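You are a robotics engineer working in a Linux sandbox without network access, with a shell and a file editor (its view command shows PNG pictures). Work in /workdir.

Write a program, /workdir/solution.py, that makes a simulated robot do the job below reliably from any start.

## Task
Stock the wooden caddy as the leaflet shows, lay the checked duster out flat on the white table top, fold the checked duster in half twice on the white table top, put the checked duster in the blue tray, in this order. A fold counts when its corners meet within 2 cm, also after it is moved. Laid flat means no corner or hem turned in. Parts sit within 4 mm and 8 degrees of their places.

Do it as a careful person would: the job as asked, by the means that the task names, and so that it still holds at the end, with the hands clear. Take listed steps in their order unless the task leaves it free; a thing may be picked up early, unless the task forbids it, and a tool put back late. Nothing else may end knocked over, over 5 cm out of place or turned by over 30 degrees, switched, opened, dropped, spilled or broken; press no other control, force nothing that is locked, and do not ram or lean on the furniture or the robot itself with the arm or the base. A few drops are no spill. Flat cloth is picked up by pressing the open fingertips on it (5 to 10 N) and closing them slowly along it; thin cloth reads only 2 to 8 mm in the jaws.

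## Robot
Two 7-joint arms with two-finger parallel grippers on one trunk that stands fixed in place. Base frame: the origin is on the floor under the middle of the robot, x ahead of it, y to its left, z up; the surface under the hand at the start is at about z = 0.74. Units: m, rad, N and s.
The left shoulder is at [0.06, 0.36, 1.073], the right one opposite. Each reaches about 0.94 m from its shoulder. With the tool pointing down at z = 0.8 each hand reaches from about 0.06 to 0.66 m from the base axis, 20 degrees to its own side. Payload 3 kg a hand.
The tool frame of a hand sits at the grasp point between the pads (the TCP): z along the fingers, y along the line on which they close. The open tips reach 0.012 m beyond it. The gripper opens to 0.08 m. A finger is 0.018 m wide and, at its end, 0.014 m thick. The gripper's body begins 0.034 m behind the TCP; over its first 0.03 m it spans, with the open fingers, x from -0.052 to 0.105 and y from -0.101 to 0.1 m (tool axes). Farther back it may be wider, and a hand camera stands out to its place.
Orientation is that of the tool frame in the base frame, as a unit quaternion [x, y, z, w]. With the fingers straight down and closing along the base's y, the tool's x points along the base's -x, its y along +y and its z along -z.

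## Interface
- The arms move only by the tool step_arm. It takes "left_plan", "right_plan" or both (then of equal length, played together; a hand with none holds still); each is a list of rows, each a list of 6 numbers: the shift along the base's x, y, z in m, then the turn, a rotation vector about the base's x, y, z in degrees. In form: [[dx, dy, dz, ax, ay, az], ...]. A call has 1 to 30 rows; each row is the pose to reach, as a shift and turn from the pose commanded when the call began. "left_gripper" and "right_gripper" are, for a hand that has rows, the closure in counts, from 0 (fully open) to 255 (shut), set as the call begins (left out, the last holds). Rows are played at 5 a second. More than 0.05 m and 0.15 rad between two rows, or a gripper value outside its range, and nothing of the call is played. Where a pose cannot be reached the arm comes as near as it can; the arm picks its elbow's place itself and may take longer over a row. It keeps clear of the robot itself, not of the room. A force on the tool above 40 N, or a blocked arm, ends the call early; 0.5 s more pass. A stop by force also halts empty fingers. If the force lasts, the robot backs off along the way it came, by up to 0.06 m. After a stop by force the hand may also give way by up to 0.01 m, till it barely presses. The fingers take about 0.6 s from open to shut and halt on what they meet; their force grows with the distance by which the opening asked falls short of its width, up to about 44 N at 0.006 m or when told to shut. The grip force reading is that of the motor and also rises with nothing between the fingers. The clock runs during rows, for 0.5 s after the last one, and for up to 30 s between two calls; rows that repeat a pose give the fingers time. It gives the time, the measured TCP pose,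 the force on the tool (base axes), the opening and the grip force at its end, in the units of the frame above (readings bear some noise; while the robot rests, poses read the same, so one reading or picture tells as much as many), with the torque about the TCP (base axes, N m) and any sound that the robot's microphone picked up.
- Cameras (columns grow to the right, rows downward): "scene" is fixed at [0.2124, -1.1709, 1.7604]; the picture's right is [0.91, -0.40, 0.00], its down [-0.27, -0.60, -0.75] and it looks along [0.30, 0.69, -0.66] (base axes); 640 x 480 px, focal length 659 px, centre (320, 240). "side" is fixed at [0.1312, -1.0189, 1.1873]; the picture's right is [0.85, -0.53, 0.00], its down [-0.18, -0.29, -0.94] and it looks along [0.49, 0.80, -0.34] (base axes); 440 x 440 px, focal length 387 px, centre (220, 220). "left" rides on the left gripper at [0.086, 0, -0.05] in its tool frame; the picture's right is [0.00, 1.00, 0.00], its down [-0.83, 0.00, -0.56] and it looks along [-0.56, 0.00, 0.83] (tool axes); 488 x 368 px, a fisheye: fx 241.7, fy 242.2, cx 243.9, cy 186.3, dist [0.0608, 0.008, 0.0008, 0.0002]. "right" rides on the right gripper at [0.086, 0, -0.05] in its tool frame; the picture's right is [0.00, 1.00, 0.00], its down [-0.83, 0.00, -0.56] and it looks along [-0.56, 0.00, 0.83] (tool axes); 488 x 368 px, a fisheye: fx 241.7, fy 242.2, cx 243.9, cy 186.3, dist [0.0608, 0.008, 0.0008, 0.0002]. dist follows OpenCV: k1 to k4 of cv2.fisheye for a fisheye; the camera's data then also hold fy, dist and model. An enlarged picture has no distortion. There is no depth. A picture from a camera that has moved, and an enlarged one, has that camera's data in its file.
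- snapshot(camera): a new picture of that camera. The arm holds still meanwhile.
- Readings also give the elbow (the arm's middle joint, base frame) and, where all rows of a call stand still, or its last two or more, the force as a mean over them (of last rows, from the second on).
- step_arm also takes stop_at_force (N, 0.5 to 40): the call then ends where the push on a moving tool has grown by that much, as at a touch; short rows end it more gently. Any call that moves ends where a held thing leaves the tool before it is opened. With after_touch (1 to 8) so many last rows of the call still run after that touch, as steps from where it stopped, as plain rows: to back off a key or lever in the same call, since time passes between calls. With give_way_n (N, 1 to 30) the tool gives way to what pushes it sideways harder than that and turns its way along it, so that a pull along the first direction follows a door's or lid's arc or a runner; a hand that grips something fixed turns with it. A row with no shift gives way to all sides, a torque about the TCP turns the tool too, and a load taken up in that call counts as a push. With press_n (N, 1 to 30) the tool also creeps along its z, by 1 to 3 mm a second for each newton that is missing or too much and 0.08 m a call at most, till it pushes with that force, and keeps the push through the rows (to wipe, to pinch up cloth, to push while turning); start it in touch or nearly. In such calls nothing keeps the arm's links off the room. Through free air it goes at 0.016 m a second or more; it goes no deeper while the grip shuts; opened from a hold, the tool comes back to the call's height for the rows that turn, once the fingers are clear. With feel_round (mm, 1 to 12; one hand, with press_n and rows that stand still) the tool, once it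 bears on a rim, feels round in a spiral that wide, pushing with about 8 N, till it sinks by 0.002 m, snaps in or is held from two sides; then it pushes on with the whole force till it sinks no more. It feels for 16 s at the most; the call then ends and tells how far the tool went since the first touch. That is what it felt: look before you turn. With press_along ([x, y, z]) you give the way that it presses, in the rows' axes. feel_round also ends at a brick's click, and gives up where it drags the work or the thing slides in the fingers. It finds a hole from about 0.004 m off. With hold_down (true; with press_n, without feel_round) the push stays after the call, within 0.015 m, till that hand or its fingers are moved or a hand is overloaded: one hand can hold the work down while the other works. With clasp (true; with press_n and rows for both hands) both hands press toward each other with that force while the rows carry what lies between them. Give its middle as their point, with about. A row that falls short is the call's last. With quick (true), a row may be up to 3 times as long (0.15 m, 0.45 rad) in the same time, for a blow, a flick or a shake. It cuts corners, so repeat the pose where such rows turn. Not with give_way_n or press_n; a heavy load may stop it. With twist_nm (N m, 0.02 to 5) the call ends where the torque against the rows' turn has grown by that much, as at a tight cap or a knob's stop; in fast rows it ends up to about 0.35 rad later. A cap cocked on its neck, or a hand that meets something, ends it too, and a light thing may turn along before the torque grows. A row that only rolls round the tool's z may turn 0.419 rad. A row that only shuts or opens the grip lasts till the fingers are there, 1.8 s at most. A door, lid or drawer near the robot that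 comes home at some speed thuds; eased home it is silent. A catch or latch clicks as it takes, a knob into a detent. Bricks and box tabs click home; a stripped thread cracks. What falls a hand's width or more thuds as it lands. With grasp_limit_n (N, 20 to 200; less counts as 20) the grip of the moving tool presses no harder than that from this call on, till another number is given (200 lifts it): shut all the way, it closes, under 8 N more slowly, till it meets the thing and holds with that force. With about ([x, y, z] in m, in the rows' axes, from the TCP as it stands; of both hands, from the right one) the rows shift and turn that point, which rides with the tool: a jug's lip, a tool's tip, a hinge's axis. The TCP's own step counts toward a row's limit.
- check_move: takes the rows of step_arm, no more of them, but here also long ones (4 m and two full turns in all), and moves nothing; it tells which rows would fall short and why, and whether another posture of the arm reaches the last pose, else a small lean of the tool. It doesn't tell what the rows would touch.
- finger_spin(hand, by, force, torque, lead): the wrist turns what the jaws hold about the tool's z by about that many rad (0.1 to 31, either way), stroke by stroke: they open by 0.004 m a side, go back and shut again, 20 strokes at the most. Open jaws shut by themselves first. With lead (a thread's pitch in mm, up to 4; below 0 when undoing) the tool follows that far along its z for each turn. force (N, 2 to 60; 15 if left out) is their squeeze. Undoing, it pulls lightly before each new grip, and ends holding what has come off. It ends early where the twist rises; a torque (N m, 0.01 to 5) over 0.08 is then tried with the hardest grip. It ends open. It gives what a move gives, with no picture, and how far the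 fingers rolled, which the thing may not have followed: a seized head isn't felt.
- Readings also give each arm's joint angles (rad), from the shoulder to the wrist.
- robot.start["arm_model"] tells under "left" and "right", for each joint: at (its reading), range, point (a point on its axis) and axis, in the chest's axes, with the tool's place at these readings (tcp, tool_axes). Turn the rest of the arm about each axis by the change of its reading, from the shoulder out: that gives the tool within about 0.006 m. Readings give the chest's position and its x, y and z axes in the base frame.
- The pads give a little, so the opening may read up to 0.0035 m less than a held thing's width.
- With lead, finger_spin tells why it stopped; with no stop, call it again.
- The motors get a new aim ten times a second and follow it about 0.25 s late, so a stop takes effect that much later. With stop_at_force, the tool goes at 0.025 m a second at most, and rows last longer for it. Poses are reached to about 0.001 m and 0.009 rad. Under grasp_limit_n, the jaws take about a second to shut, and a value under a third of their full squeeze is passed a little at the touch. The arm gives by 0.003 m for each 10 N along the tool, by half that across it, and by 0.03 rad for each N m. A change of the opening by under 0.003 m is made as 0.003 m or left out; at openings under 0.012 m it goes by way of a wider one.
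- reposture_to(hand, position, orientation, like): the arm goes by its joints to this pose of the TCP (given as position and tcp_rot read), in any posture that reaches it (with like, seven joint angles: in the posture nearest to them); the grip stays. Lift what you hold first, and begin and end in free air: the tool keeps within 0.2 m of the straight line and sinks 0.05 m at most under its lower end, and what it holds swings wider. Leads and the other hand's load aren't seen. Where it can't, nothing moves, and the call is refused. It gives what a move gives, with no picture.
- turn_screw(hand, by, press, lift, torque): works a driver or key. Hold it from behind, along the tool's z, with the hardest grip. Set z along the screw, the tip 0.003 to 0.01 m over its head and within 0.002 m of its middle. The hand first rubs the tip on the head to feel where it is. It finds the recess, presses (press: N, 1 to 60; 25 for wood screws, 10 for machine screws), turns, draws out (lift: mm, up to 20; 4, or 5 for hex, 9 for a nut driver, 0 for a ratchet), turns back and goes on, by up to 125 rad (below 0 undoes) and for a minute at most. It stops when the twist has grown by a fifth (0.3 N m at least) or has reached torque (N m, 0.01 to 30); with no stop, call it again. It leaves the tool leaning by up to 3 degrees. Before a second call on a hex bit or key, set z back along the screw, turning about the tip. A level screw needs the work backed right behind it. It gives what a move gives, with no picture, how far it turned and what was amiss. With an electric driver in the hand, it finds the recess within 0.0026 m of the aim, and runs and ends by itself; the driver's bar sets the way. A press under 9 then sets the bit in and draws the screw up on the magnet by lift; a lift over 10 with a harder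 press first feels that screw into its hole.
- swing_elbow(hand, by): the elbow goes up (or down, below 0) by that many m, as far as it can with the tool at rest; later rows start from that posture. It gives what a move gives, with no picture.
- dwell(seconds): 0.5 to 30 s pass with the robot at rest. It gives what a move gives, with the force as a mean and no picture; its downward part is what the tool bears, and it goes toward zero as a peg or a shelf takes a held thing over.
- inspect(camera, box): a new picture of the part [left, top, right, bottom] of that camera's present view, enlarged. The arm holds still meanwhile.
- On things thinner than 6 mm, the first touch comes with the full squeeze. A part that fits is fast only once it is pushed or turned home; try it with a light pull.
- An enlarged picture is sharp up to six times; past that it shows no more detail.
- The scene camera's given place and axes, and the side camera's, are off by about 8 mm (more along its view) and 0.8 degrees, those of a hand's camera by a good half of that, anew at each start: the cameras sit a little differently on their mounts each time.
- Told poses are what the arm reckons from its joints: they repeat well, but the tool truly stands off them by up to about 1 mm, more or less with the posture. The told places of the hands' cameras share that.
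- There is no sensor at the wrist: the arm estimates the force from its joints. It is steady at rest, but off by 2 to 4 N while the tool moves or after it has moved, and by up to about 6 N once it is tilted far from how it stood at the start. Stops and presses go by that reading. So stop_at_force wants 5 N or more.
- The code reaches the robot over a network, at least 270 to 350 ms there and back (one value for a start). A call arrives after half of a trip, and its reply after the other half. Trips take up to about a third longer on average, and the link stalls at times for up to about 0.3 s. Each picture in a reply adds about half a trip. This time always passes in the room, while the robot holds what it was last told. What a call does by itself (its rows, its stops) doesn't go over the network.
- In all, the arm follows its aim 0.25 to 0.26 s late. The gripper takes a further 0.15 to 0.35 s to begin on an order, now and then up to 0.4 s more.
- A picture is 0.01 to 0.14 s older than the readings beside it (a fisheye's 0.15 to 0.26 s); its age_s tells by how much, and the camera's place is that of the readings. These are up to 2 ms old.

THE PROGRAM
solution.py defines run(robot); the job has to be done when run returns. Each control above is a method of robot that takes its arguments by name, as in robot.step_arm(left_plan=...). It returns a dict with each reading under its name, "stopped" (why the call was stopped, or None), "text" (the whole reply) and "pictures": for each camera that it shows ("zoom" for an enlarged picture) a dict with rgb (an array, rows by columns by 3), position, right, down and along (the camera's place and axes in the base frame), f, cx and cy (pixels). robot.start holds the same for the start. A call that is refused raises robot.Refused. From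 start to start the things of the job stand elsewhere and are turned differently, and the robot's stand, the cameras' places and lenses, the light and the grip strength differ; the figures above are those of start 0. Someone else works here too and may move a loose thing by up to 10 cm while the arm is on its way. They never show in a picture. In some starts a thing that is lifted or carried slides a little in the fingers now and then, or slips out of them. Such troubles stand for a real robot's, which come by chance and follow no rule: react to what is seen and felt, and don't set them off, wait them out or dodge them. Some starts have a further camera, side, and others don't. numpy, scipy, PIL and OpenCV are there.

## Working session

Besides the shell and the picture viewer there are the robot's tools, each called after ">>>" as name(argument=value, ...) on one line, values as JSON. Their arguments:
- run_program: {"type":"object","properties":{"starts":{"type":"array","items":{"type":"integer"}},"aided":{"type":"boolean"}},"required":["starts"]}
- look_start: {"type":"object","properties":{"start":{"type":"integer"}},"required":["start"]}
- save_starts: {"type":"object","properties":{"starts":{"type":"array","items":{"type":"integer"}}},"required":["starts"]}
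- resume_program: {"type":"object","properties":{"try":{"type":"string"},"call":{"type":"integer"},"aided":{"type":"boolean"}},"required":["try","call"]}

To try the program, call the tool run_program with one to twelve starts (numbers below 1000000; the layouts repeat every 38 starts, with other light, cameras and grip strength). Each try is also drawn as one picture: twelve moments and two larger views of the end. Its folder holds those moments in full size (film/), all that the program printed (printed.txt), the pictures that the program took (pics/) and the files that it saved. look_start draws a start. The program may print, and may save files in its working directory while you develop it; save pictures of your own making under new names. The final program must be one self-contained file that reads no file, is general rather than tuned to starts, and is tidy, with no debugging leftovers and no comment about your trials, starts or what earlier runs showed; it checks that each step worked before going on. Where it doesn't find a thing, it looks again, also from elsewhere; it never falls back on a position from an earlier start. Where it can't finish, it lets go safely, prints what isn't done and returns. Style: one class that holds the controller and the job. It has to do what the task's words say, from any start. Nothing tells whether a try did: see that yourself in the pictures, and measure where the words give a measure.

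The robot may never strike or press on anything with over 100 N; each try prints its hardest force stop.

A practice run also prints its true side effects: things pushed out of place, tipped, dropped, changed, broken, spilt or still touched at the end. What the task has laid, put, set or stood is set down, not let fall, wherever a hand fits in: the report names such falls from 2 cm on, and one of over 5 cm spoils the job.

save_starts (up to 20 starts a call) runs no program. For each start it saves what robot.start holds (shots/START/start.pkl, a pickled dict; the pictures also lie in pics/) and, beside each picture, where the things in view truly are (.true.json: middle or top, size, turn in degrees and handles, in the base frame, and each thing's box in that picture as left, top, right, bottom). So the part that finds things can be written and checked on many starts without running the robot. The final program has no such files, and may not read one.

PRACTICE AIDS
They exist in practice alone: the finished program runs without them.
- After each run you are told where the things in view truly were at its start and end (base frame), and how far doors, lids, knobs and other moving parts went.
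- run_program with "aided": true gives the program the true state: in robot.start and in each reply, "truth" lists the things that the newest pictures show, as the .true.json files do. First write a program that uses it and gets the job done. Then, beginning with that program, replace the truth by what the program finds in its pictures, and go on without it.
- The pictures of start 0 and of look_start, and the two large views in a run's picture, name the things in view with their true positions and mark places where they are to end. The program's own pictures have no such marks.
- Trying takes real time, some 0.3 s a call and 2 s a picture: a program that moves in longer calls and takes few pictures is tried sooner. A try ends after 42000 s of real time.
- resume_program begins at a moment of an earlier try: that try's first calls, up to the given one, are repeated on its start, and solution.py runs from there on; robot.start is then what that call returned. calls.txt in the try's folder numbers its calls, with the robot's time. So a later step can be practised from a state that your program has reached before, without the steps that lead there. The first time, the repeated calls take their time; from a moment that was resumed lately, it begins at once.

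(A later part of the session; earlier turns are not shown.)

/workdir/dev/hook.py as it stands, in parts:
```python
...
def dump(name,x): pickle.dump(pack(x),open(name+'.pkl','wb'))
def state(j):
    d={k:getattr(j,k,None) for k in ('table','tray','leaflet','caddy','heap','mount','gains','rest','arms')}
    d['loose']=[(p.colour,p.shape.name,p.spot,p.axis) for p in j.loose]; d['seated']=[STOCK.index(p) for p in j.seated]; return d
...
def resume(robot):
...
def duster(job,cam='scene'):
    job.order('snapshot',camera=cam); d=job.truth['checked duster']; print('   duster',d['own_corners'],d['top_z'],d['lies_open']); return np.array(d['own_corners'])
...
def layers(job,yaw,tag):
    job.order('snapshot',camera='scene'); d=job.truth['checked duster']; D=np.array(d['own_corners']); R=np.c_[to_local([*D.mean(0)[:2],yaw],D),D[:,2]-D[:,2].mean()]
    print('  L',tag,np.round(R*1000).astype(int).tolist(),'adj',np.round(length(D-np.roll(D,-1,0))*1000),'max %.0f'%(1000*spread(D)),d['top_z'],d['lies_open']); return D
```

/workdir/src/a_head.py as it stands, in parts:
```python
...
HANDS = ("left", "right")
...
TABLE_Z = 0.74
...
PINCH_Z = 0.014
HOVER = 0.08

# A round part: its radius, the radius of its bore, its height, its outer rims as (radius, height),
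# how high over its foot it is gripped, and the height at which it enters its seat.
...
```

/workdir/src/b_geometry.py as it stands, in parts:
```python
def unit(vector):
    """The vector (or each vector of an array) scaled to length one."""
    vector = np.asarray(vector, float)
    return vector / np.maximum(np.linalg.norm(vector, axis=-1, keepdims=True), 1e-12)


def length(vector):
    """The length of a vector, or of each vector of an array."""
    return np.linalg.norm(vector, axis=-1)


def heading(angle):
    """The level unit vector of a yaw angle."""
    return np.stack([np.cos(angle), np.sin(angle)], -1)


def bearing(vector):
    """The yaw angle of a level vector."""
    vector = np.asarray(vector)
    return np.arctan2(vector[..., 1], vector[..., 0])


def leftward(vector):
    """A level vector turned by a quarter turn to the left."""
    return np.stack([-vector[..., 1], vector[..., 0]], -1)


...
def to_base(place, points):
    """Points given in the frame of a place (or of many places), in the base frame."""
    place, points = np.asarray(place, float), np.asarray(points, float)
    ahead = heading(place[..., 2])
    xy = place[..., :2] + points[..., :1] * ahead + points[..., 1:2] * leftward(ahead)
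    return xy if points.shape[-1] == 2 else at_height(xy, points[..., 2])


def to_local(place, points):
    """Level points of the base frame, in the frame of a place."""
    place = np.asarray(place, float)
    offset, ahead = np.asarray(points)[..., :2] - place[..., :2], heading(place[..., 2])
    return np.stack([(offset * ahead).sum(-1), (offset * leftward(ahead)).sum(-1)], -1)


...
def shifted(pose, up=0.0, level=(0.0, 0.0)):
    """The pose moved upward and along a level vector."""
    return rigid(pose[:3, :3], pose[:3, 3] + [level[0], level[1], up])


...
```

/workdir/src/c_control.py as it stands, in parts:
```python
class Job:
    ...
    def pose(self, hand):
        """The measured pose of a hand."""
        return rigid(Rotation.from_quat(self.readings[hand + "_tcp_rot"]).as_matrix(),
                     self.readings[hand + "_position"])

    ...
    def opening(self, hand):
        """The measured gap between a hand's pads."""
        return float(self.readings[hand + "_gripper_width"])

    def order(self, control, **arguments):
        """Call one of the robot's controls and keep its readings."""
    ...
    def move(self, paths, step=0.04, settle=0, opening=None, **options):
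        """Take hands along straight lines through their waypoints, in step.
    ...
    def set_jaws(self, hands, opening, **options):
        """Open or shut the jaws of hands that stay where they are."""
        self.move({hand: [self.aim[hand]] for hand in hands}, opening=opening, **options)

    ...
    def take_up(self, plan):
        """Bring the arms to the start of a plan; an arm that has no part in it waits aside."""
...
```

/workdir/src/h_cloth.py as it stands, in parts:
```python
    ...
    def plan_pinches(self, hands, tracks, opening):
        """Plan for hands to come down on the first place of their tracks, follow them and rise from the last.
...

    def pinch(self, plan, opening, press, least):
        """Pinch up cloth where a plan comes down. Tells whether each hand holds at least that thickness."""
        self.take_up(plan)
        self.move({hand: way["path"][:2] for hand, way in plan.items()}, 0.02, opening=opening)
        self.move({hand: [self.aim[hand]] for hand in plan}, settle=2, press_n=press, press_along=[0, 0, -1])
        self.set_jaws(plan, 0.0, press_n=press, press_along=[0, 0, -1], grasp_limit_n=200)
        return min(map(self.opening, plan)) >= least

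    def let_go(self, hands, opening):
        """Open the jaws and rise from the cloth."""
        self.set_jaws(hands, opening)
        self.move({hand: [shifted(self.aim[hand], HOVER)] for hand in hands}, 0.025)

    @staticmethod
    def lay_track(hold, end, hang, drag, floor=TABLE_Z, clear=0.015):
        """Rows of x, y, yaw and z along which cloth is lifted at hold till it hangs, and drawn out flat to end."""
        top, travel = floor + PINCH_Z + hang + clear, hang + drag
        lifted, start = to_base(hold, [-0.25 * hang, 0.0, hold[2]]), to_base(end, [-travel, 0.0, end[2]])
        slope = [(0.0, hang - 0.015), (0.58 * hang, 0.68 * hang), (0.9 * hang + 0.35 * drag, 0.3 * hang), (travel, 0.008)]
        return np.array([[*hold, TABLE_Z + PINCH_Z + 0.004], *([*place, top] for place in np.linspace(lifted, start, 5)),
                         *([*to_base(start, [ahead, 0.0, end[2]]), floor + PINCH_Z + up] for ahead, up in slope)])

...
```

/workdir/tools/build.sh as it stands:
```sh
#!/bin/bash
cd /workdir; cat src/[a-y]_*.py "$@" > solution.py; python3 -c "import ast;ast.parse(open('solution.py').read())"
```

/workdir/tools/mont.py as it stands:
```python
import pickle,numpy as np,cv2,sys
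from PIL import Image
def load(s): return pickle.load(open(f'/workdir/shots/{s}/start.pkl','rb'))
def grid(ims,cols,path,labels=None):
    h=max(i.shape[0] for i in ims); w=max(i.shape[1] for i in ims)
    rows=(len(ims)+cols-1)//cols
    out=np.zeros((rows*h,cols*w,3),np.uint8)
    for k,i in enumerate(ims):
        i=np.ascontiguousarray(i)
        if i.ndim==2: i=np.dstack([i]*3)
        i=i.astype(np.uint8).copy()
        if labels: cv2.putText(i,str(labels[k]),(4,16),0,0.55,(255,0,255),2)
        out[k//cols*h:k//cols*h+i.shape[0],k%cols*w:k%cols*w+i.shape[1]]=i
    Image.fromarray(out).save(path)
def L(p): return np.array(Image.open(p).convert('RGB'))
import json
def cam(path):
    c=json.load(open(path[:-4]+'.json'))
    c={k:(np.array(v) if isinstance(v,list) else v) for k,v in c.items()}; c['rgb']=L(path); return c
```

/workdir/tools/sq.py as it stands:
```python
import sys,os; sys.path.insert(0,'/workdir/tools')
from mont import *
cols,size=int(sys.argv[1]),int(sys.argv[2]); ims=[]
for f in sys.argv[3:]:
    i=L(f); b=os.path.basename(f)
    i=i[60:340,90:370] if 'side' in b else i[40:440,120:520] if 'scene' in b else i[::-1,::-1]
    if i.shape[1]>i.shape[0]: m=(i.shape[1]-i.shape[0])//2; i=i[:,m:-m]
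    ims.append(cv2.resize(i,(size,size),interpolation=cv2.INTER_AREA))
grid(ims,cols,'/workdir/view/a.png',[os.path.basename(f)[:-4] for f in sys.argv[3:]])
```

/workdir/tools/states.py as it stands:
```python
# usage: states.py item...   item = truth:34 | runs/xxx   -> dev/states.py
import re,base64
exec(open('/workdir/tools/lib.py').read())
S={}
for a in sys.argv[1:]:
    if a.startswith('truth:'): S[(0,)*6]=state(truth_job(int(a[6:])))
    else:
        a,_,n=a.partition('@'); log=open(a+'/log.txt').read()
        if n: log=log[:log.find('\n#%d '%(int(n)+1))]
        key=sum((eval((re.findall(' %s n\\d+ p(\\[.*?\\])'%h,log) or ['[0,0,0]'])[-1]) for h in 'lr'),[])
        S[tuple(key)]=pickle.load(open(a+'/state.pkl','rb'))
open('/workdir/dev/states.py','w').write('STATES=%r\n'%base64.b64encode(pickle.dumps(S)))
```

```bash
cd /workdir && cat > dev/c5.py <<'E'
def run(robot):
    job=resume(robot)
    try:
        D=duster(job); end=[ 0.6783,-0.0461,-0.9948]; hang=0.207
        L=to_local(end,D); l,r=D[L[:,1]>0,:2].mean(0),D[L[:,1]<0,:2].mean(0); n=-leftward(unit(l-r))*(hang-0.003); C=np.array([l,r,r+n,l+n]); inset=0.02
        a,b=(C[0]+C[1])/2,(C[2]+C[3])/2; w=length(a-b); hang=(length(C[0]-C[1])+length(C[2]-C[3]))/4
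        hold=np.array([*(a+b)/2,bearing(a-b)+np.pi/2]); 
        if np.cos(hold[2])>0: hold[2]+=np.pi
        hold[2]%=2*np.pi; hold[:2]-=0.003*heading(hold[2]); end=np.array([0.52,-0.06,np.pi+0.25]); print(hold,end,w,hang,job.table,job.tray)
        rows=job.lay_track(hold,end,hang,0.08)
        tr=[np.c_[to_base(rows[:,:3],[0,s*(w/2-inset)]),rows[:,2]+np.pi/2,rows[:,3]] for s in (-1,1)]
        plan=job.plan_pinches(HANDS,tr,0.046)
        layers(job,hold[2],'before')
        print('pinch',job.pinch(plan,0.046,10,0.0015))
        job.note_hang=lambda:layers(job,end[2],'hang')
        job.move({hand: way["path"][2:7] for hand, way in plan.items()}, 0.03, settle=2); job.note_hang()
        job.move({hand: way["path"][7:-1] for hand, way in plan.items()}, 0.02); layers(job,end[2],'laid')
        for h in HANDS: job.order('inspect',camera=h,box=[144,118,344,318])
        job.set_jaws(plan,0.04); layers(job,end[2],'opened')
        for h in HANDS: job.order('inspect',camera=h,box=[144,118,344,318])
        job.move({h:[shifted(job.aim[h],0.04)] for h in plan},0.025); layers(job,end[2],'free')
        for h in HANDS: job.order('inspect',camera=h,box=[144,68,344,268])
    except Exception: traceback.print_exc(file=sys.stdout)
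    dump('state',state(job))
E
tools/build.sh dev/hook.py dev/states.py dev/c5.py
```

```text
(no output)
```

>>> resume_program(try="024_start34", call=92, aided=true)

```text
start 34: the program ran to its end; ended at 213 s after 21 calls; force stops 0; side effects: none; picture: runs/029_start34/film.png
truly, at the start (base frame, m): wooden caddy middle [0.583, 0.498, 0.78], turned -84.0 degrees; white sleeving spool middle [0.422, 0.678, 0.762], turned 2.0 degrees; red sleeving spool middle [0.338, 0.407, 0.762], turned 130.0 degrees; yellow sleeving spool middle [0.523, 0.293, 0.762], turned 134.0 degrees; green sleeving spool middle [0.435, 0.422, 0.762], turned 30.0 degrees; blue terminal pot middle [0.426, 0.219, 0.764], turned 130.0 degrees; red terminal pot middle [0.356, 0.329, 0.764], turned -94.0 degrees; yellow terminal pot middle [0.347, 0.612, 0.764], turned -7.0 degrees; amber tape roll middle [0.303, 0.492, 0.749], turned 161.0 degrees; amber tape roll middle [0.389, 0.544, 0.749], turned -90.0 degrees; amber tape roll middle [0.62, 0.704, 0.749], turned -160.0 degrees; checked duster middle [0.631, 0.011, 0.766], its own corners [[0.51, 0.058, 0.741], [0.594, 0.01, 0.741], [0.739, -0.057, 0.741], [0.566, -0.049, 0.743]], 21% lying open; white table top top [0.691, 0.121, 0.74], turned -77.0 degrees; tray top [0.722, -0.334, 0.744], turned -72.0 degrees
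truly, at the end (base frame, m): wooden caddy middle [0.583, 0.498, 0.78], turned -84.0 degrees; white sleeving spool middle [0.422, 0.678, 0.762], turned 2.0 degrees; red sleeving spool middle [0.338, 0.407, 0.762], turned 130.0 degrees; yellow sleeving spool middle [0.523, 0.293, 0.762], turned 134.0 degrees; green sleeving spool middle [0.435, 0.422, 0.762], turned 30.0 degrees; blue terminal pot middle [0.424, 0.219, 0.764], turned 130.0 degrees; red terminal pot middle [0.356, 0.329, 0.764], turned -94.0 degrees; yellow terminal pot middle [0.347, 0.612, 0.764], turned -7.0 degrees; amber tape roll middle [0.303, 0.492, 0.749], turned 161.0 degrees; amber tape roll middle [0.389, 0.544, 0.749], turned -90.0 degrees; amber tape roll middle [0.62, 0.704, 0.749], turned -160.0 degrees; checked duster middle [0.598, -0.062, 0.748], its own corners [[0.59, -0.03, 0.741], [0.716, -0.01, 0.741], [0.627, 0.071, 0.75], [0.605, 0.057, 0.741]], 31% lying open; white table top top [0.691, 0.121, 0.74], turned -77.0 degrees; tray top [0.722, -0.339, 0.744], turned -73.0 degrees; blue tray middle [0.722, -0.339, 0.757], turned -73.0 degrees
```

```bash
cd /workdir && r=$(ls -d runs/* | tail -1); echo $r; cat $r/log.txt | cut -c1-200; tail -3 $r/calls.txt; python3 tools/sq.py 3 420 $(ls $r/pics/*zoom*.png)
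```

```text
runs/029_start34
#1 178.1/1 snap scene  
   duster [[0.443, 0.036, 0.741], [0.71, 0.196, 0.741], [0.711, 0.204, 0.745], [0.443, 0.046, 0.744]] 0.755 0.5
[0.6314 0.0344 3.6779] [ 0.52   -0.06    3.3916] 0.20399999999999993 0.1555934204907135 [0.691  0.121  0.2269] [ 0.722  -0.334   0.3142]
#2 178.1/1 snap scene  
  L before [[158, 4, -2], [-153, 3, -2], [-158, -3, 2], [153, -4, 1]] adj [311.   9. 311.  10.] max 316 0.755 0.5
#3 182.4/3 repo  l n0 p[0.5896, 0.1048, 0.8382] f[-0.4, 1.0, 2.1] w0.0398 dq 0.02 
#4 186.2/5 repo  r n0 p[0.6732, -0.0353, 0.8381] f[1.0, 0.0, -0.8] w0.0394 dq 0.01 
#5 188.4/6 step  l n5 p[0.5899, 0.1049, 0.7585] f[-0.6, 1.0, 1.4] w0.0456 r n5 p[0.674, -0.0361, 0.7592] f[2.9, -0.4, -0.2] w0.0464  
#6 190.5/12 step  l n3 p[0.5907, 0.1046, 0.7547] f[-1.2, 1.7, 10.6] w0.0456 r n3 p[0.6747, -0.0355, 0.7555] f[-0.6, -1.4, 10.6] w0.0456  press_n 
#7 196.3/32 step  l n1 p[0.5912, 0.1036, 0.7548] f[0.3, 1.8, 9.7] w0.0023 r n1 p[0.6751, -0.0352, 0.7555] f[-2.4, -1.8, 11.3] w0.0055  press_n 
pinch True
#8 199.6/46 step  l n12 p[0.7271, 0.0789, 0.9186] f[-0.5, 0.1, -1.1] w0.0023 r n12 p[0.7665, -0.0819, 0.9177] f[-0.5, 0.4, -0.9] w0.0035  
#9 199.6/48 snap scene  
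  L hang [[64, 36, -12], [-58, 39, -12], [-22, -37, 11], [15, -37, 14]] adj [122.  88.  37.  92.] max 122 0.921 0.13
#10 204.3/67 step  l n16 p[0.4986, 0.0196, 0.7567] f[1.5, -2.6, 1.3] w0.0023 r n16 p[0.54, -0.1392, 0.7587] f[1.7, 2.4, 4.7] w0.0035  
#11 204.3/68 snap scene  
  L laid [[56, 39, -2], [-70, 51, -2], [-6, -48, 7], [20, -41, -2]] adj [127. 119.  28.  88.] max 129 0.772 0.29
#12 204.3/71 insp left  
#13 204.3/73 insp right  
#14 208.1/82 step  l n1 p[0.4977, 0.0207, 0.7567] f[0.8, 0.9, 1.2] w0.0394 r n1 p[0.5402, -0.139, 0.7603] f[1.9, -0.4, -0.6] w0.0398  
#15 208.1/84 snap scene  
  L opened [[56, 39, -2], [-71, 51, -2], [-6, -49, 7], [20, -41, -2]] adj [128. 120.  28.  88.] max 130 0.77 0.31
#16 208.1/85 insp left  
#17 208.1/87 insp right  
#18 211.1/91 step  l n2 p[0.4977, 0.0209, 0.7958] f[0.0, 0.4, -0.3] w0.0394 r n2 p[0.5387, -0.141, 0.7955] f[1.1, 0.1, -1.6] w0.0398  
#19 211.1/91 snap scene  
  L free [[56, 39, -2], [-71, 51, -2], [-5, -49, 7], [20, -41, -2]] adj [128. 121.  28.  88.] max 130 0.77 0.31
#20 211.1/92 insp left  
#21 211.1/93 insp right  
111 211.5 s snapshot
112 212.0 s inspect
113 212.6 s inspect
```

View /workdir/view/a.png

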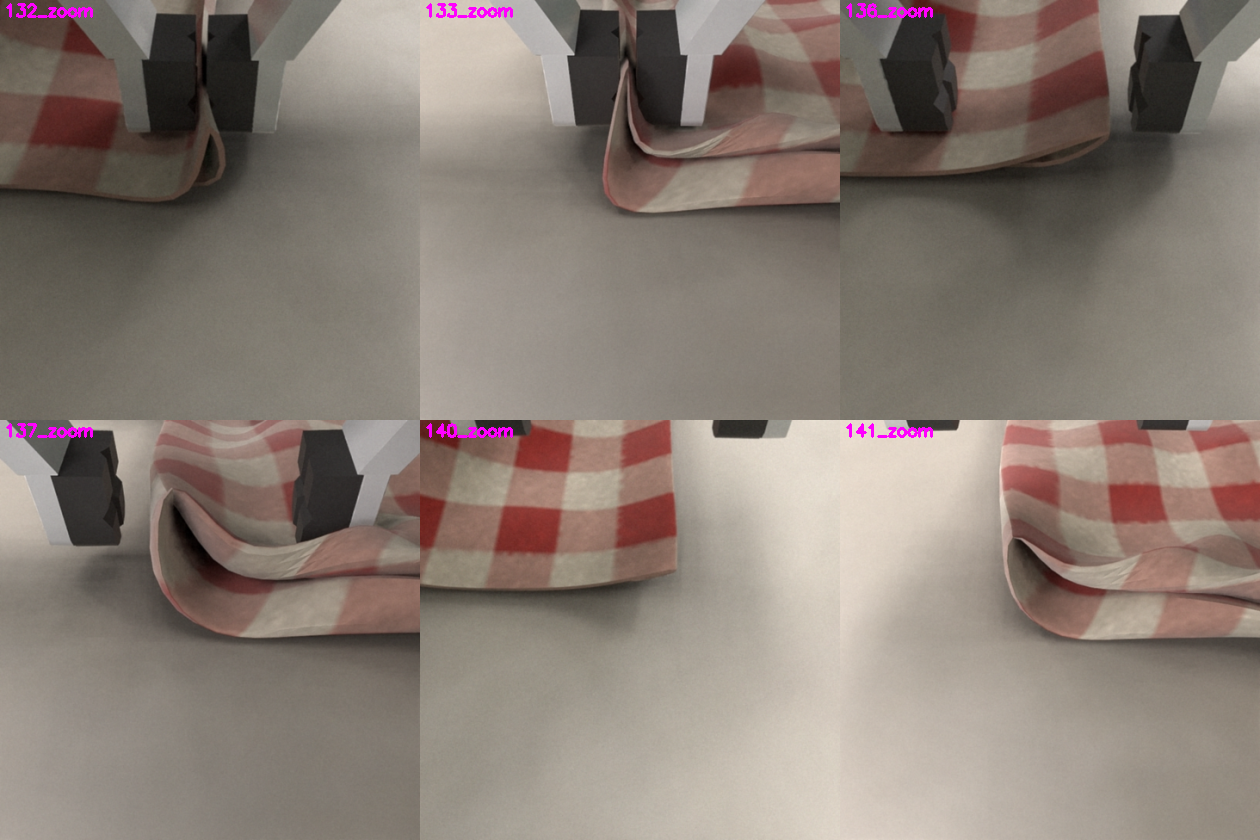

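```bash
cd /workdir && cat > dev/c6.py <<'E'
def run(robot):
    job=resume(robot)
    def adj():
        job.order('snapshot',camera='scene'); D=np.array(job.truth['checked duster']['own_corners']); return np.round(length((D-np.roll(D,-1,0))[:,:2])*1000)
    try:
        D=duster(job); a=D[:,:2].mean(0); e=unit(D[1,:2]-D[0,:2]); n=-leftward(e); h='left'
        for op,press,off,inset in TRIALS:
            p=a+n*inset+e*off
            plan=job.plan_pinches([h],[np.array([[*p,bearing(-n),TABLE_Z+PINCH_Z+0.004]])],op)
            if 'first' not in locals(): job.take_up(plan); first=1
            job.move({h:[shifted(plan[h]['path'][1],0.02),plan[h]['path'][1]]},0.02,opening=op)
            A=adj()
            job.move({h:[job.aim[h]]},settle=2,press_n=press,press_along=[0,0,-1]); z=job.pose(h)[2,3]
            job.set_jaws([h],0.0,press_n=press,press_along=[0,0,-1],grasp_limit_n=200); w=job.opening(h); B=adj()
            job.order('inspect',camera=h,box=[184,138,304,258])
            job.set_jaws([h],op,press_n=press,press_along=[0,0,-1])
            job.move({h:[shifted(job.aim[h],0.03)]},0.02); C=adj()
            print('T',op,press,off,inset,'z %.4f'%z,'w',w,A,B-A,C-A)
    except Exception: traceback.print_exc(file=sys.stdout)
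TRIALS=[(0.046,5,0,0.025),(0.046,10,0,0.025),(0.046,16,0,0.025),(0.046,24,0,0.025),(0.046,5,0.008,0.025),(0.046,10,0.008,0.025),(0.046,16,0.008,0.025),(0.046,24,0.008,0.025),(0.062,5,0,0.025),(0.062,10,0,0.025),(0.062,16,0,0.025),(0.062,24,0,0.025)]
E
tools/build.sh dev/hook.py dev/states.py dev/c6.py
```

```text
(no output)
```

>>> resume_program(try="024_start34", call=92, aided=true)

```text
start 34: the program ran to its end; ended at 327 s after 102 calls; force stops 1, the hardest at 46 N; side effects: sk cloth is still touched; picture: runs/030_start34/film.png
truly, at the start (base frame, m): wooden caddy middle [0.583, 0.498, 0.78], turned -84.0 degrees; white sleeving spool middle [0.422, 0.678, 0.762], turned 2.0 degrees; red sleeving spool middle [0.338, 0.407, 0.762], turned 130.0 degrees; yellow sleeving spool middle [0.523, 0.293, 0.762], turned 134.0 degrees; green sleeving spool middle [0.435, 0.422, 0.762], turned 30.0 degrees; blue terminal pot middle [0.426, 0.219, 0.764], turned 130.0 degrees; red terminal pot middle [0.356, 0.329, 0.764], turned -94.0 degrees; yellow terminal pot middle [0.347, 0.612, 0.764], turned -7.0 degrees; amber tape roll middle [0.303, 0.492, 0.749], turned 161.0 degrees; amber tape roll middle [0.389, 0.544, 0.749], turned -90.0 degrees; amber tape roll middle [0.62, 0.704, 0.749], turned -160.0 degrees; checked duster middle [0.631, 0.011, 0.766], its own corners [[0.51, 0.058, 0.741], [0.594, 0.01, 0.741], [0.739, -0.057, 0.741], [0.566, -0.049, 0.743]], 21% lying open; white table top top [0.691, 0.121, 0.74], turned -77.0 degrees; tray top [0.722, -0.334, 0.744], turned -72.0 degrees
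truly, at the end (base frame, m): wooden caddy middle [0.583, 0.498, 0.78], turned -84.0 degrees; white sleeving spool middle [0.422, 0.678, 0.762], turned 2.0 degrees; red sleeving spool middle [0.338, 0.407, 0.762], turned 130.0 degrees; yellow sleeving spool middle [0.523, 0.293, 0.762], turned 134.0 degrees; green sleeving spool middle [0.435, 0.422, 0.762], turned 30.0 degrees; blue terminal pot middle [0.424, 0.219, 0.764], turned 130.0 degrees; red terminal pot middle [0.356, 0.329, 0.764], turned -94.0 degrees; yellow terminal pot middle [0.347, 0.612, 0.764], turned -7.0 degrees; amber tape roll middle [0.303, 0.492, 0.749], turned 161.0 degrees; amber tape roll middle [0.389, 0.544, 0.749], turned -90.0 degrees; amber tape roll middle [0.62, 0.704, 0.749], turned -160.0 degrees; checked duster middle [0.62, 0.046, 0.743], its own corners [[0.438, 0.053, 0.741], [0.703, 0.204, 0.741], [0.699, 0.212, 0.746], [0.442, 0.069, 0.744]], 50% lying open; white table top top [0.691, 0.121, 0.74], turned -77.0 degrees; tray top [0.722, -0.339, 0.744], turned -73.0 degrees
```

```bash
cd /workdir && r=$(ls -d runs/* | tail -1); echo $r; grep -v '^#' $r/log.txt | cut -c1-200; sed -n 4,14p $r/log.txt; python3 tools/sq.py 4 320 $(ls $r/pics/*zoom*.png)
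```

```text
runs/030_start34
   duster [[0.443, 0.036, 0.741], [0.71, 0.196, 0.741], [0.711, 0.204, 0.745], [0.443, 0.046, 0.744]] 0.755 0.5
T 0.046 5 0 0.025 z 0.7559 w 0.0031 [311.   8. 311.  10.] [-35.   0. -48.   7.] [ 1. -1. -7.  6.]
T 0.046 10 0 0.025 z 0.7544 w 0.0035 [312.   7. 304.  16.] [-42.   0. -47.   2.] [ 1.  0. -3.  2.]
T 0.046 16 0 0.025 z 0.7547 w 0.0031 [312.   7. 301.  18.] [-46.   0. -48.   0.] [-1.  0. -1.  0.]
T 0.046 24 0 0.025 z 0.7544 w 0.0035 [311.   7. 300.  18.] [-47.   0. -50.   0.] [-1.  0. -1.  1.]
T 0.046 5 0.008 0.025 z 0.7549 w 0.0031 [310.   7. 299.  18.] [-36.   0. -40.   3.] [2. 0. 1. 2.]
T 0.046 10 0.008 0.025 z 0.7545 w 0.0027 [312.   7. 300.  20.] [-17.  11. -40.   8.] [  2.   6. -14.   8.]
T 0.046 16 0.008 0.025 z 0.7543 w 0.0074 [314.  13. 286.  28.] [-28.  -3. -27.   0.] [-2. -4.  4.  0.]
T 0.046 24 0.008 0.025 z 0.7541 w 0.0035 [311.   9. 288.  27.] [-43.   5. -47.  -4.] [-3.  2.  0. -4.]
T 0.062 5 0 0.025 z 0.7544 w 0.0086 [308.  11. 286.  22.] [-44.  -2. -40.  -3.] [ 2. -3. 11. -4.]
T 0.062 10 0 0.025 z 0.7543 w 0.0047 [310.   8. 297.  18.] [-75.   1. -77.  -2.] [-3.  1. -1. -2.]
T 0.062 16 0 0.025 z 0.7541 w 0.0059 [307.   9. 296.  16.] [-71.   0. -75.   2.] [-2.  0. -2.  0.]
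Traceback (most recent call last):
  File "solution.py", line 1659, in run
    job.move({h:[shifted(plan[h]['path'][1],0.02),plan[h]['path'][1]]},0.02,opening=op)
    ~~~~~~~~^^^^^^^^^^^^^^^^^^^^^^^^^^^^^^^^^^^^^^^^^^^^^^^^^^^^^^^^^^^^^^^^^^^^^^^^^^^
  File "solution.py", line 478, in move
    raise RuntimeError(reply["stopped"] or "a pose was out of reach")
RuntimeError: stopped in row 3 (left hand): the force on the tool passed its limit at 46 N (the readings are from after the stop); the commanded pose is now the measured one
#3 183.7/4 step  l n5 p[0.5895, 0.0991, 0.7581] f[-0.1, 1.9, 2.4] w0.0456  
#4 183.7/5 snap scene  
#5 185.7/7 step  l n3 p[0.5891, 0.099, 0.7559] f[-0.1, 2.4, 1.6] w0.0456  press_n 
#6 188.9/15 step  l n1 p[0.5906, 0.0988, 0.7549] f[-1.3, 1.6, 5.1] w0.0031  press_n 
#7 188.9/16 snap scene  
#8 188.9/18 insp left  
#9 191.9/24 step  l n1 p[0.5903, 0.099, 0.7548] f[-2.0, 1.2, 6.0] w0.046  press_n 
#10 193.1/26 step  l n2 p[0.5895, 0.0991, 0.7832] f[0.1, 0.6, 0.0] w0.046  
#11 193.1/27 snap scene  
T 0.046 5 0 0.025 z 0.7559 w 0.0031 [311.   8. 311.  10.] [-35.   0. -48.   7.] [ 1. -1. -7.  6.]
#12 195.2/29 step  l n3 p[0.5889, 0.0989, 0.7562] f[-1.0, 1.7, 0.8] w0.046  
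```

View /workdir/view/a.png

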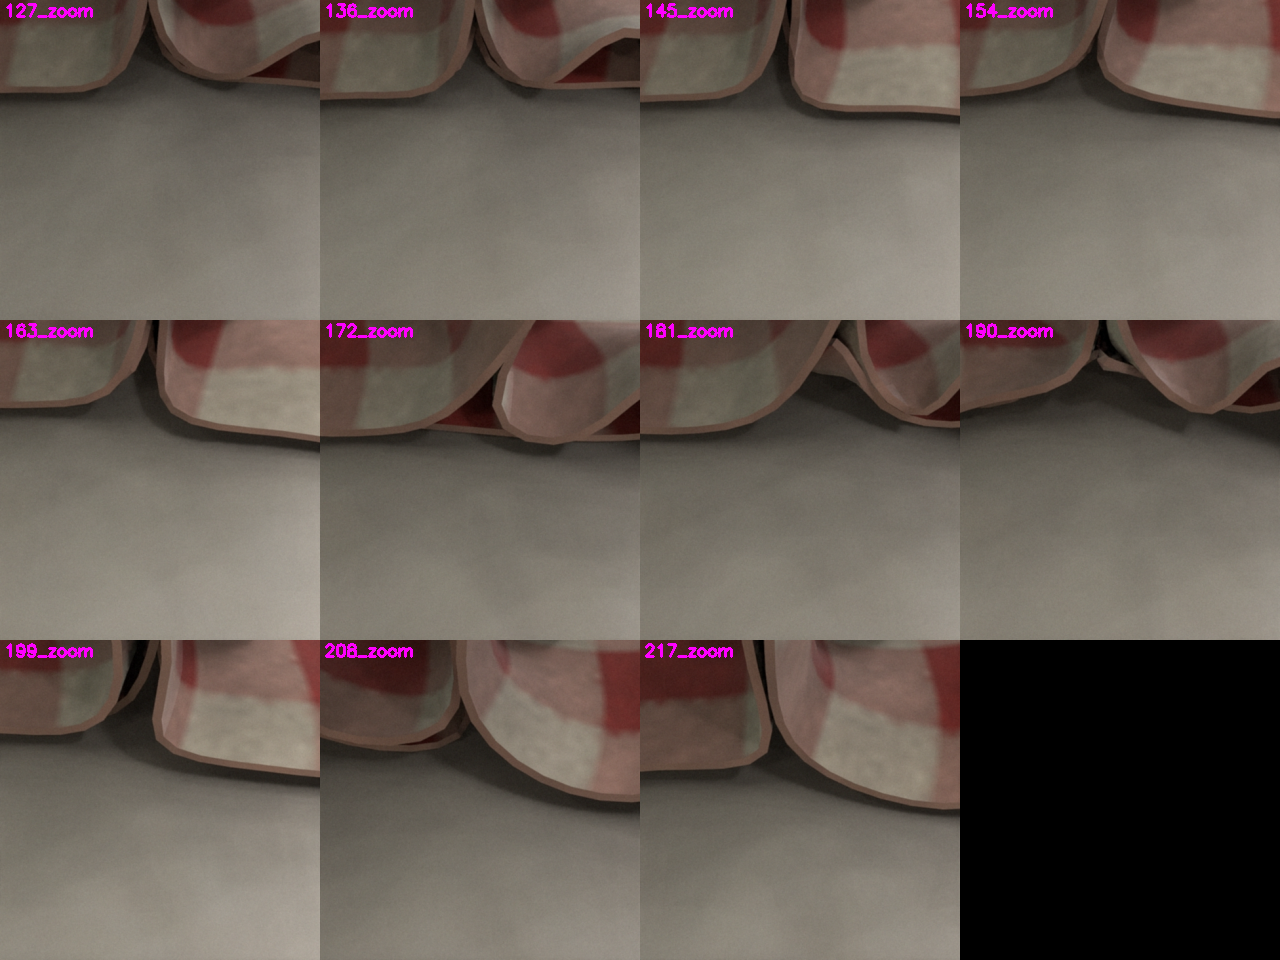

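```bash
cd /workdir && r=runs/030_start34; grep 'step' $r/log.txt | cut -c1-120 | tail -42; grep -n "press_n" -A3 src/f_stock.py | head -40
```

```text
#28 218.7/86 step  l n2 p[0.5869, 0.0993, 0.7764] f[0.5, 0.3, -0.3] w0.0464  
#30 220.8/88 step  l n3 p[0.588, 0.1004, 0.7545] f[-1.2, 1.3, 8.5] w0.0464  
#32 222.8/92 step  l n3 p[0.5893, 0.0996, 0.7544] f[-4.5, 2.7, 23.2] w0.0464  press_n 
#33 228.7/106 step  l n1 p[0.5912, 0.099, 0.7542] f[-0.2, 1.0, 23.1] w0.0035  press_n 
#36 231.4/115 step  l n1 p[0.5913, 0.0988, 0.7542] f[0.4, 1.5, 23.4] w0.0449  press_n 
#37 232.6/118 step  l n2 p[0.5871, 0.1006, 0.7713] f[1.7, -0.4, -0.5] w0.0464  
#39 234.6/120 step  l n3 p[0.5942, 0.1045, 0.7543] f[0.0, 3.6, 18.1] w0.0464  
#41 236.6/124 step  l n3 p[0.5933, 0.1048, 0.7549] f[2.9, 1.6, 5.3] w0.0464  press_n 
#42 239.1/131 step  l n1 p[0.5926, 0.1046, 0.755] f[2.5, 1.0, 3.7] w0.0031  press_n 
#45 242.3/143 step  l n1 p[0.5926, 0.1051, 0.7549] f[-0.1, -0.1, 4.7] w0.0456  press_n 
#46 243.6/145 step  l n2 p[0.5917, 0.1051, 0.7836] f[-0.3, 0.0, 0.5] w0.0456  
#48 245.6/147 step  l n3 p[0.5962, 0.1034, 0.756] f[-0.3, 0.8, 1.1] w0.0456  
#50 247.7/151 step  l n3 p[0.5967, 0.1029, 0.7545] f[-1.1, 0.8, 10.5] w0.0456  press_n 
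#51 253.5/162 step  l n1 p[0.5979, 0.1027, 0.7544] f[-0.1, 0.5, 10.1] w0.0027  press_n 
#54 256.7/169 step  l n1 p[0.598, 0.103, 0.7544] f[1.4, -0.2, 8.5] w0.0449  press_n 
#55 257.9/171 step  l n2 p[0.596, 0.1032, 0.7794] f[0.8, 0.5, 0.5] w0.0456  
#57 260.0/173 step  l n3 p[0.5949, 0.1038, 0.7546] f[-0.8, -0.5, 4.9] w0.0456  
#59 261.9/177 step  l n3 p[0.5957, 0.103, 0.7543] f[-2.3, 2.4, 16.1] w0.0456  press_n 
#60 267.8/188 step  l n1 p[0.5972, 0.1029, 0.7543] f[-0.3, 2.9, 17.0] w0.0074  press_n 
#63 270.4/194 step  l n1 p[0.596, 0.1019, 0.7543] f[-1.6, 1.3, 15.0] w0.0456  press_n 
#64 271.7/197 step  l n2 p[0.5943, 0.1033, 0.7766] f[-0.1, -0.3, -0.7] w0.0464  
#66 273.7/199 step  l n3 p[0.5958, 0.1044, 0.7545] f[-0.7, 1.8, 9.0] w0.0464  
#68 275.7/204 step  l n3 p[0.5968, 0.1041, 0.7541] f[-5.3, 2.5, 25.7] w0.0464  press_n 
#69 281.6/217 step  l n1 p[0.5986, 0.1033, 0.7542] f[-0.4, 1.5, 23.8] w0.0035  press_n 
#72 284.8/225 step  l n1 p[0.5992, 0.1032, 0.7544] f[1.7, 0.0, 22.8] w0.0445  press_n 
#73 286.0/227 step  l n2 p[0.5942, 0.1044, 0.7708] f[2.0, 1.2, 0.9] w0.046  
#75 288.1/230 step  l n3 p[0.5871, 0.1004, 0.7543] f[-1.5, 3.2, 20.2] w0.062  
#77 290.1/234 step  l n3 p[0.5858, 0.1005, 0.7544] f[1.1, 1.3, 6.5] w0.062  press_n 
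#78 292.6/240 step  l n1 p[0.5857, 0.101, 0.7545] f[0.3, 1.5, 4.3] w0.0086  press_n 
#81 295.3/247 step  l n1 p[0.5855, 0.1007, 0.7544] f[-0.5, 1.8, 4.7] w0.0612  press_n 
#82 296.6/249 step  l n2 p[0.5852, 0.1007, 0.7835] f[1.2, 1.1, 0.5] w0.0616  
#84 298.5/251 step  l n3 p[0.5896, 0.0989, 0.757] f[1.0, -0.5, 1.9] w0.0616  
#86 300.4/254 step  l n3 p[0.5897, 0.0992, 0.7543] f[0.4, 1.7, 7.7] w0.0616  press_n 
#87 306.3/277 step  l n1 p[0.5904, 0.0984, 0.7545] f[1.1, 0.2, 10.1] w0.0047  press_n 
#90 309.6/291 step  l n1 p[0.5898, 0.0989, 0.7543] f[-0.4, 0.0, 9.0] w0.062  press_n 
#91 310.8/294 step  l n2 p[0.5887, 0.0989, 0.7794] f[1.6, 2.0, 0.6] w0.0624  
#93 312.9/296 step  l n3 p[0.5894, 0.0996, 0.7545] f[0.2, 1.1, 2.8] w0.0624  
#95 314.8/301 step  l n3 p[0.5904, 0.0988, 0.7541] f[-3.6, 3.2, 16.1] w0.0624  press_n 
#96 320.7/315 step  l n1 p[0.5912, 0.0986, 0.7541] f[0.3, 1.4, 15.9] w0.0059  press_n 
#99 323.3/322 step  l n1 p[0.591, 0.0981, 0.7541] f[-1.6, 1.2, 16.2] w0.0612  press_n 
#100 324.5/325 step  l n2 p[0.5882, 0.0996, 0.7761] f[-0.9, 0.6, 2.9] w0.062  
#102 326.7/328 step  l n3 p[0.5879, 0.0998, 0.7547] f[0.0, 2.4, 2.1] w0.062  stopped in row 3 (left hand): the force on 
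151:                self.move({hand: [self.aim[hand]]}, settle=2, press_n=8, feel_round=4, press_along=[0, 0, -1])
152-            sink = (self.pose(hand) @ held)[2, 3] - seat[2] - short
153-            self.move({hand: [shifted(self.aim[hand], -sink)]}, 0.005, stop_at_force=7 + 7 * again)
154-            print("  left", ((self.pose(hand) @ held)[:3, 3] - seat) * 1000, short)
```

```bash
cd /workdir && python3 - <<'E'
s=open('src/h_cloth.py').read()
old=s[s.index('    def pinch(self'):s.index('    def let_go')]
new='''    def pinch(self, plan, opening, press, least):
        """Pinch up cloth where a plan comes down. Tells whether each hand holds at least that thickness."""
        self.take_up(plan)
        self.move({hand: [way["path"][0], *(shifted(way["path"][1], up) for up in (0.014, 0.005, 0.0))]
                   for hand, way in plan.items()}, 0.025, opening=opening)
        self.bear_down(plan, 0.0, press)
        return min(map(self.opening, plan)) >= least

    def bear_down(self, hands, opening, press):
        """Press the fingertips on the cloth, work the jaws along it and ease off again."""
        push = {"press_n": press, "press_along": [0, 0, -1]}
        self.move({hand: [self.aim[hand]] for hand in hands}, settle=2, **push)
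        self.set_jaws(hands, opening, grasp_limit_n=200, **push)
        self.move({hand: [shifted(self.aim[hand], 0.005 + GIVE * press)] for hand in hands}, settle=2)
        self.aim.update({hand: self.pose(hand) for hand in hands})

'''
open('src/h_cloth.py','w').write(s.replace(old,new))
s=open('src/a_head.py').read()
open('src/a_head.py','w').write(s.replace("HOVER = 0.08\n","HOVER = 0.08\nGIVE = 0.00055\n"))
E
cat > dev/c5.py <<'E'
def run(robot):
    job=resume(robot)
    try:
        D=duster(job); end=[ 0.6783,-0.0461,-0.9948]; hang=0.207
        L=to_local(end,D); l,r=D[L[:,1]>0,:2].mean(0),D[L[:,1]<0,:2].mean(0); n=-leftward(unit(l-r))*(hang-0.003); C=np.array([l,r,r+n,l+n]); inset=0.025
        a,b=(C[0]+C[1])/2,(C[2]+C[3])/2; w=length(a-b); hang=(length(C[0]-C[1])+length(C[2]-C[3]))/4
        hold=np.array([*(a+b)/2,bearing(a-b)+np.pi/2]); 
        if np.cos(hold[2])>0: hold[2]+=np.pi
        hold[2]%=2*np.pi; end=np.array([0.50,-0.03,np.pi+0.3]); print(hold,end,w,hang,job.table,job.tray)
        rows=job.lay_track(hold,end,hang,0.08)
        tr=[np.c_[to_base(rows[:,:3],[0,s*(w/2-inset)]),rows[:,2]+np.pi/2,rows[:,3]] for s in (-1,1)]
        plan=job.plan_pinches(HANDS,tr,0.046)
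        layers(job,hold[2],'before')
        print('pinch',job.pinch(plan,0.046,20,0.0015)); layers(job,hold[2],'pinched')
        job.note_hang=lambda:layers(job,end[2],'hang')
        job.move({hand: way["path"][2:7] for hand, way in plan.items()}, 0.03, settle=2); job.note_hang()
        job.move({hand: way["path"][7:-1] for hand, way in plan.items()}, 0.02); layers(job,end[2],'laid')
        for h in HANDS: job.order('inspect',camera=h,box=[144,118,344,318])
        job.set_jaws(plan,0.024); layers(job,end[2],'opened'); d=heading(end[2])
        job.move({h:[shifted(job.aim[h],0.006),shifted(job.aim[h],0.006,0.035*d)] for h in plan},0.01); layers(job,end[2],'swept')
        for h in HANDS: job.order('inspect',camera=h,box=[144,118,344,318])
        job.move({h:[shifted(job.aim[h],0.04)] for h in plan},0.025); layers(job,end[2],'free')
        for h in HANDS: job.order('inspect',camera=h,box=[94,18,394,318])
    except Exception: traceback.print_exc(file=sys.stdout)
    dump('state',state(job))
E
tools/build.sh dev/hook.py dev/states.py dev/c5.py
```

```text
(no output)
```

>>> resume_program(try="024_start34", call=92, aided=true)

```text
start 34: the program ran to its end; ended at 222 s after 25 calls; force stops 0; side effects: none; picture: runs/031_start34/film.png
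truly, at the start (base frame, m): wooden caddy middle [0.583, 0.498, 0.78], turned -84.0 degrees; white sleeving spool middle [0.422, 0.678, 0.762], turned 2.0 degrees; red sleeving spool middle [0.338, 0.407, 0.762], turned 130.0 degrees; yellow sleeving spool middle [0.523, 0.293, 0.762], turned 134.0 degrees; green sleeving spool middle [0.435, 0.422, 0.762], turned 30.0 degrees; blue terminal pot middle [0.426, 0.219, 0.764], turned 130.0 degrees; red terminal pot middle [0.356, 0.329, 0.764], turned -94.0 degrees; yellow terminal pot middle [0.347, 0.612, 0.764], turned -7.0 degrees; amber tape roll middle [0.303, 0.492, 0.749], turned 161.0 degrees; amber tape roll middle [0.389, 0.544, 0.749], turned -90.0 degrees; amber tape roll middle [0.62, 0.704, 0.749], turned -160.0 degrees; checked duster middle [0.631, 0.011, 0.766], its own corners [[0.51, 0.058, 0.741], [0.594, 0.01, 0.741], [0.739, -0.057, 0.741], [0.566, -0.049, 0.743]], 21% lying open; white table top top [0.691, 0.121, 0.74], turned -77.0 degrees; tray top [0.722, -0.334, 0.744], turned -72.0 degrees
truly, at the end (base frame, m): wooden caddy middle [0.583, 0.498, 0.78], turned -84.0 degrees; white sleeving spool middle [0.422, 0.678, 0.762], turned 2.0 degrees; red sleeving spool middle [0.338, 0.407, 0.762], turned 130.0 degrees; yellow sleeving spool middle [0.523, 0.293, 0.762], turned 134.0 degrees; green sleeving spool middle [0.435, 0.422, 0.762], turned 30.0 degrees; blue terminal pot middle [0.424, 0.219, 0.764], turned 130.0 degrees; red terminal pot middle [0.356, 0.329, 0.764], turned -94.0 degrees; yellow terminal pot middle [0.347, 0.612, 0.764], turned -7.0 degrees; amber tape roll middle [0.303, 0.492, 0.749], turned 161.0 degrees; amber tape roll middle [0.389, 0.544, 0.749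], turned -90.0 degrees; amber tape roll middle [0.62, 0.704, 0.749], turned -160.0 degrees; checked duster middle [0.545, -0.02, 0.745], its own corners [[0.608, 0.09, 0.741], [0.612, 0.084, 0.742], [0.613, 0.087, 0.747], [0.578, 0.098, 0.741]], 27% lying open; white table top top [0.691, 0.121, 0.74], turned -77.0 degrees; tray top [0.722, -0.339, 0.744], turned -73.0 degrees; blue tray middle [0.722, -0.339, 0.757], turned -73.0 degrees
```

```bash
cd /workdir && r=$(ls -d runs/* | tail -1); echo $r; grep -v 'snap\|insp' $r/log.txt | cut -c1-200; tail -1 $r/calls.txt; python3 tools/sq.py 3 400 $(ls $r/pics/*zoom*.png)
```

```text
runs/031_start34
   duster [[0.443, 0.036, 0.741], [0.71, 0.196, 0.741], [0.711, 0.204, 0.745], [0.443, 0.046, 0.744]] 0.755 0.5
[0.6289 0.0328 3.6779] [ 0.5    -0.03    3.4416] 0.20399999999999993 0.1555934204907135 [0.691  0.121  0.2269] [ 0.722  -0.334   0.3142]
  L before [[158, 4, -2], [-153, 3, -2], [-158, -3, 2], [153, -4, 1]] adj [311.   9. 311.  10.] max 316 0.755 0.5
#3 182.1/3 repo  l n0 p[0.5894, 0.0991, 0.838] f[1.0, 1.5, 0.9] w0.0398 dq 0.01 
#4 185.8/5 repo  r n0 p[0.6685, -0.0331, 0.8379] f[1.9, -1.3, 0.7] w0.0394 dq 0.01 
#5 188.4/7 step  l n6 p[0.5898, 0.0989, 0.7577] f[-1.0, 2.1, -0.2] w0.0456 r n6 p[0.6685, -0.0329, 0.758] f[1.6, -0.2, -1.5] w0.0464  
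#6 190.3/12 step  l n3 p[0.5914, 0.098, 0.7545] f[-2.4, 1.8, 17.4] w0.0456 r n3 p[0.6709, -0.0319, 0.7555] f[-1.9, -1.4, 16.3] w0.0456  press_n 
#7 196.2/31 step  l n1 p[0.5921, 0.0965, 0.7544] f[-0.4, 0.4, 20.2] w0.0031 r n1 p[0.6714, -0.0315, 0.7555] f[-1.8, -0.4, 19.9] w0.0023  press_n 
#8 197.7/36 step  l n3 p[0.5898, 0.0985, 0.7601] f[1.9, -1.0, -0.3] w0.0031 r n3 p[0.6682, -0.0326, 0.7585] f[-0.6, 0.4, -3.3] w0.0023  
pinch True
  L pinched [[142, 1, -2], [-136, 6, -2], [-139, 0, 1], [133, -7, 2]] adj [279.   7. 273.  12.] max 282 0.766 0.43
#10 201.4/50 step  l n12 p[0.702, 0.1133, 0.9248] f[0.8, -2.1, 0.5] w0.0031 r n12 p[0.7478, -0.0331, 0.924] f[0.2, 3.8, -2.5] w0.0023  
  L hang [[12, -2, -4], [-5, 3, -3], [-25, 0, 1], [18, -1, 8]] adj [17. 21. 44. 14.] max 44 0.93 0.08
#12 206.0/67 step  l n16 p[0.4779, 0.044, 0.7629] f[0.6, -3.3, 1.5] w0.0031 r n16 p[0.5252, -0.1021, 0.7659] f[2.1, 4.1, 8.0] w0.0027  
  L laid [[-5, 0, -2], [-8, 6, -1], [-10, 5, 4], [23, -12, -2]] adj [ 6.  6. 38. 31.] max 38 0.777 0.24
#16 214.3/89 step  l n1 p[0.4766, 0.044, 0.7617] f[-0.1, 0.7, 2.5] w0.0242 r n1 p[0.526, -0.1012, 0.7672] f[1.0, -1.8, 0.0] w0.0246  
  L opened [[-5, 1, -2], [-8, 7, -1], [-11, 4, 5], [23, -11, -2]] adj [ 6.  7. 38. 31.] max 38 0.771 0.25
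  MOVED checked duster [0.558, -0.008, 0.745] [0.545, -0.02, 0.745] None None tilt None
#18 216.9/96 step  l n5 p[0.4442, 0.0337, 0.7684] f[-0.1, 1.6, 0.4] w0.0242 r n5 p[0.4901, -0.1146, 0.7679] f[1.3, -1.0, -0.8] w0.0246  
  L swept [[-5, 1, -2], [-7, 8, -1], [-9, 6, 4], [21, -15, -2]] adj [ 7.  6. 37. 31.] max 37 0.768 0.27
#22 219.9/103 step  l n2 p[0.4433, 0.0341, 0.8083] f[-0.4, 0.3, 0.4] w0.0242 r n2 p[0.4897, -0.1145, 0.8076] f[-0.2, -1.5, -1.4] w0.0246  
  L free [[-5, 1, -2], [-7, 8, -1], [-9, 6, 4], [21, -15, -2]] adj [ 7.  6. 37. 31.] max 37 0.768 0.27
117 221.3 s inspect
```

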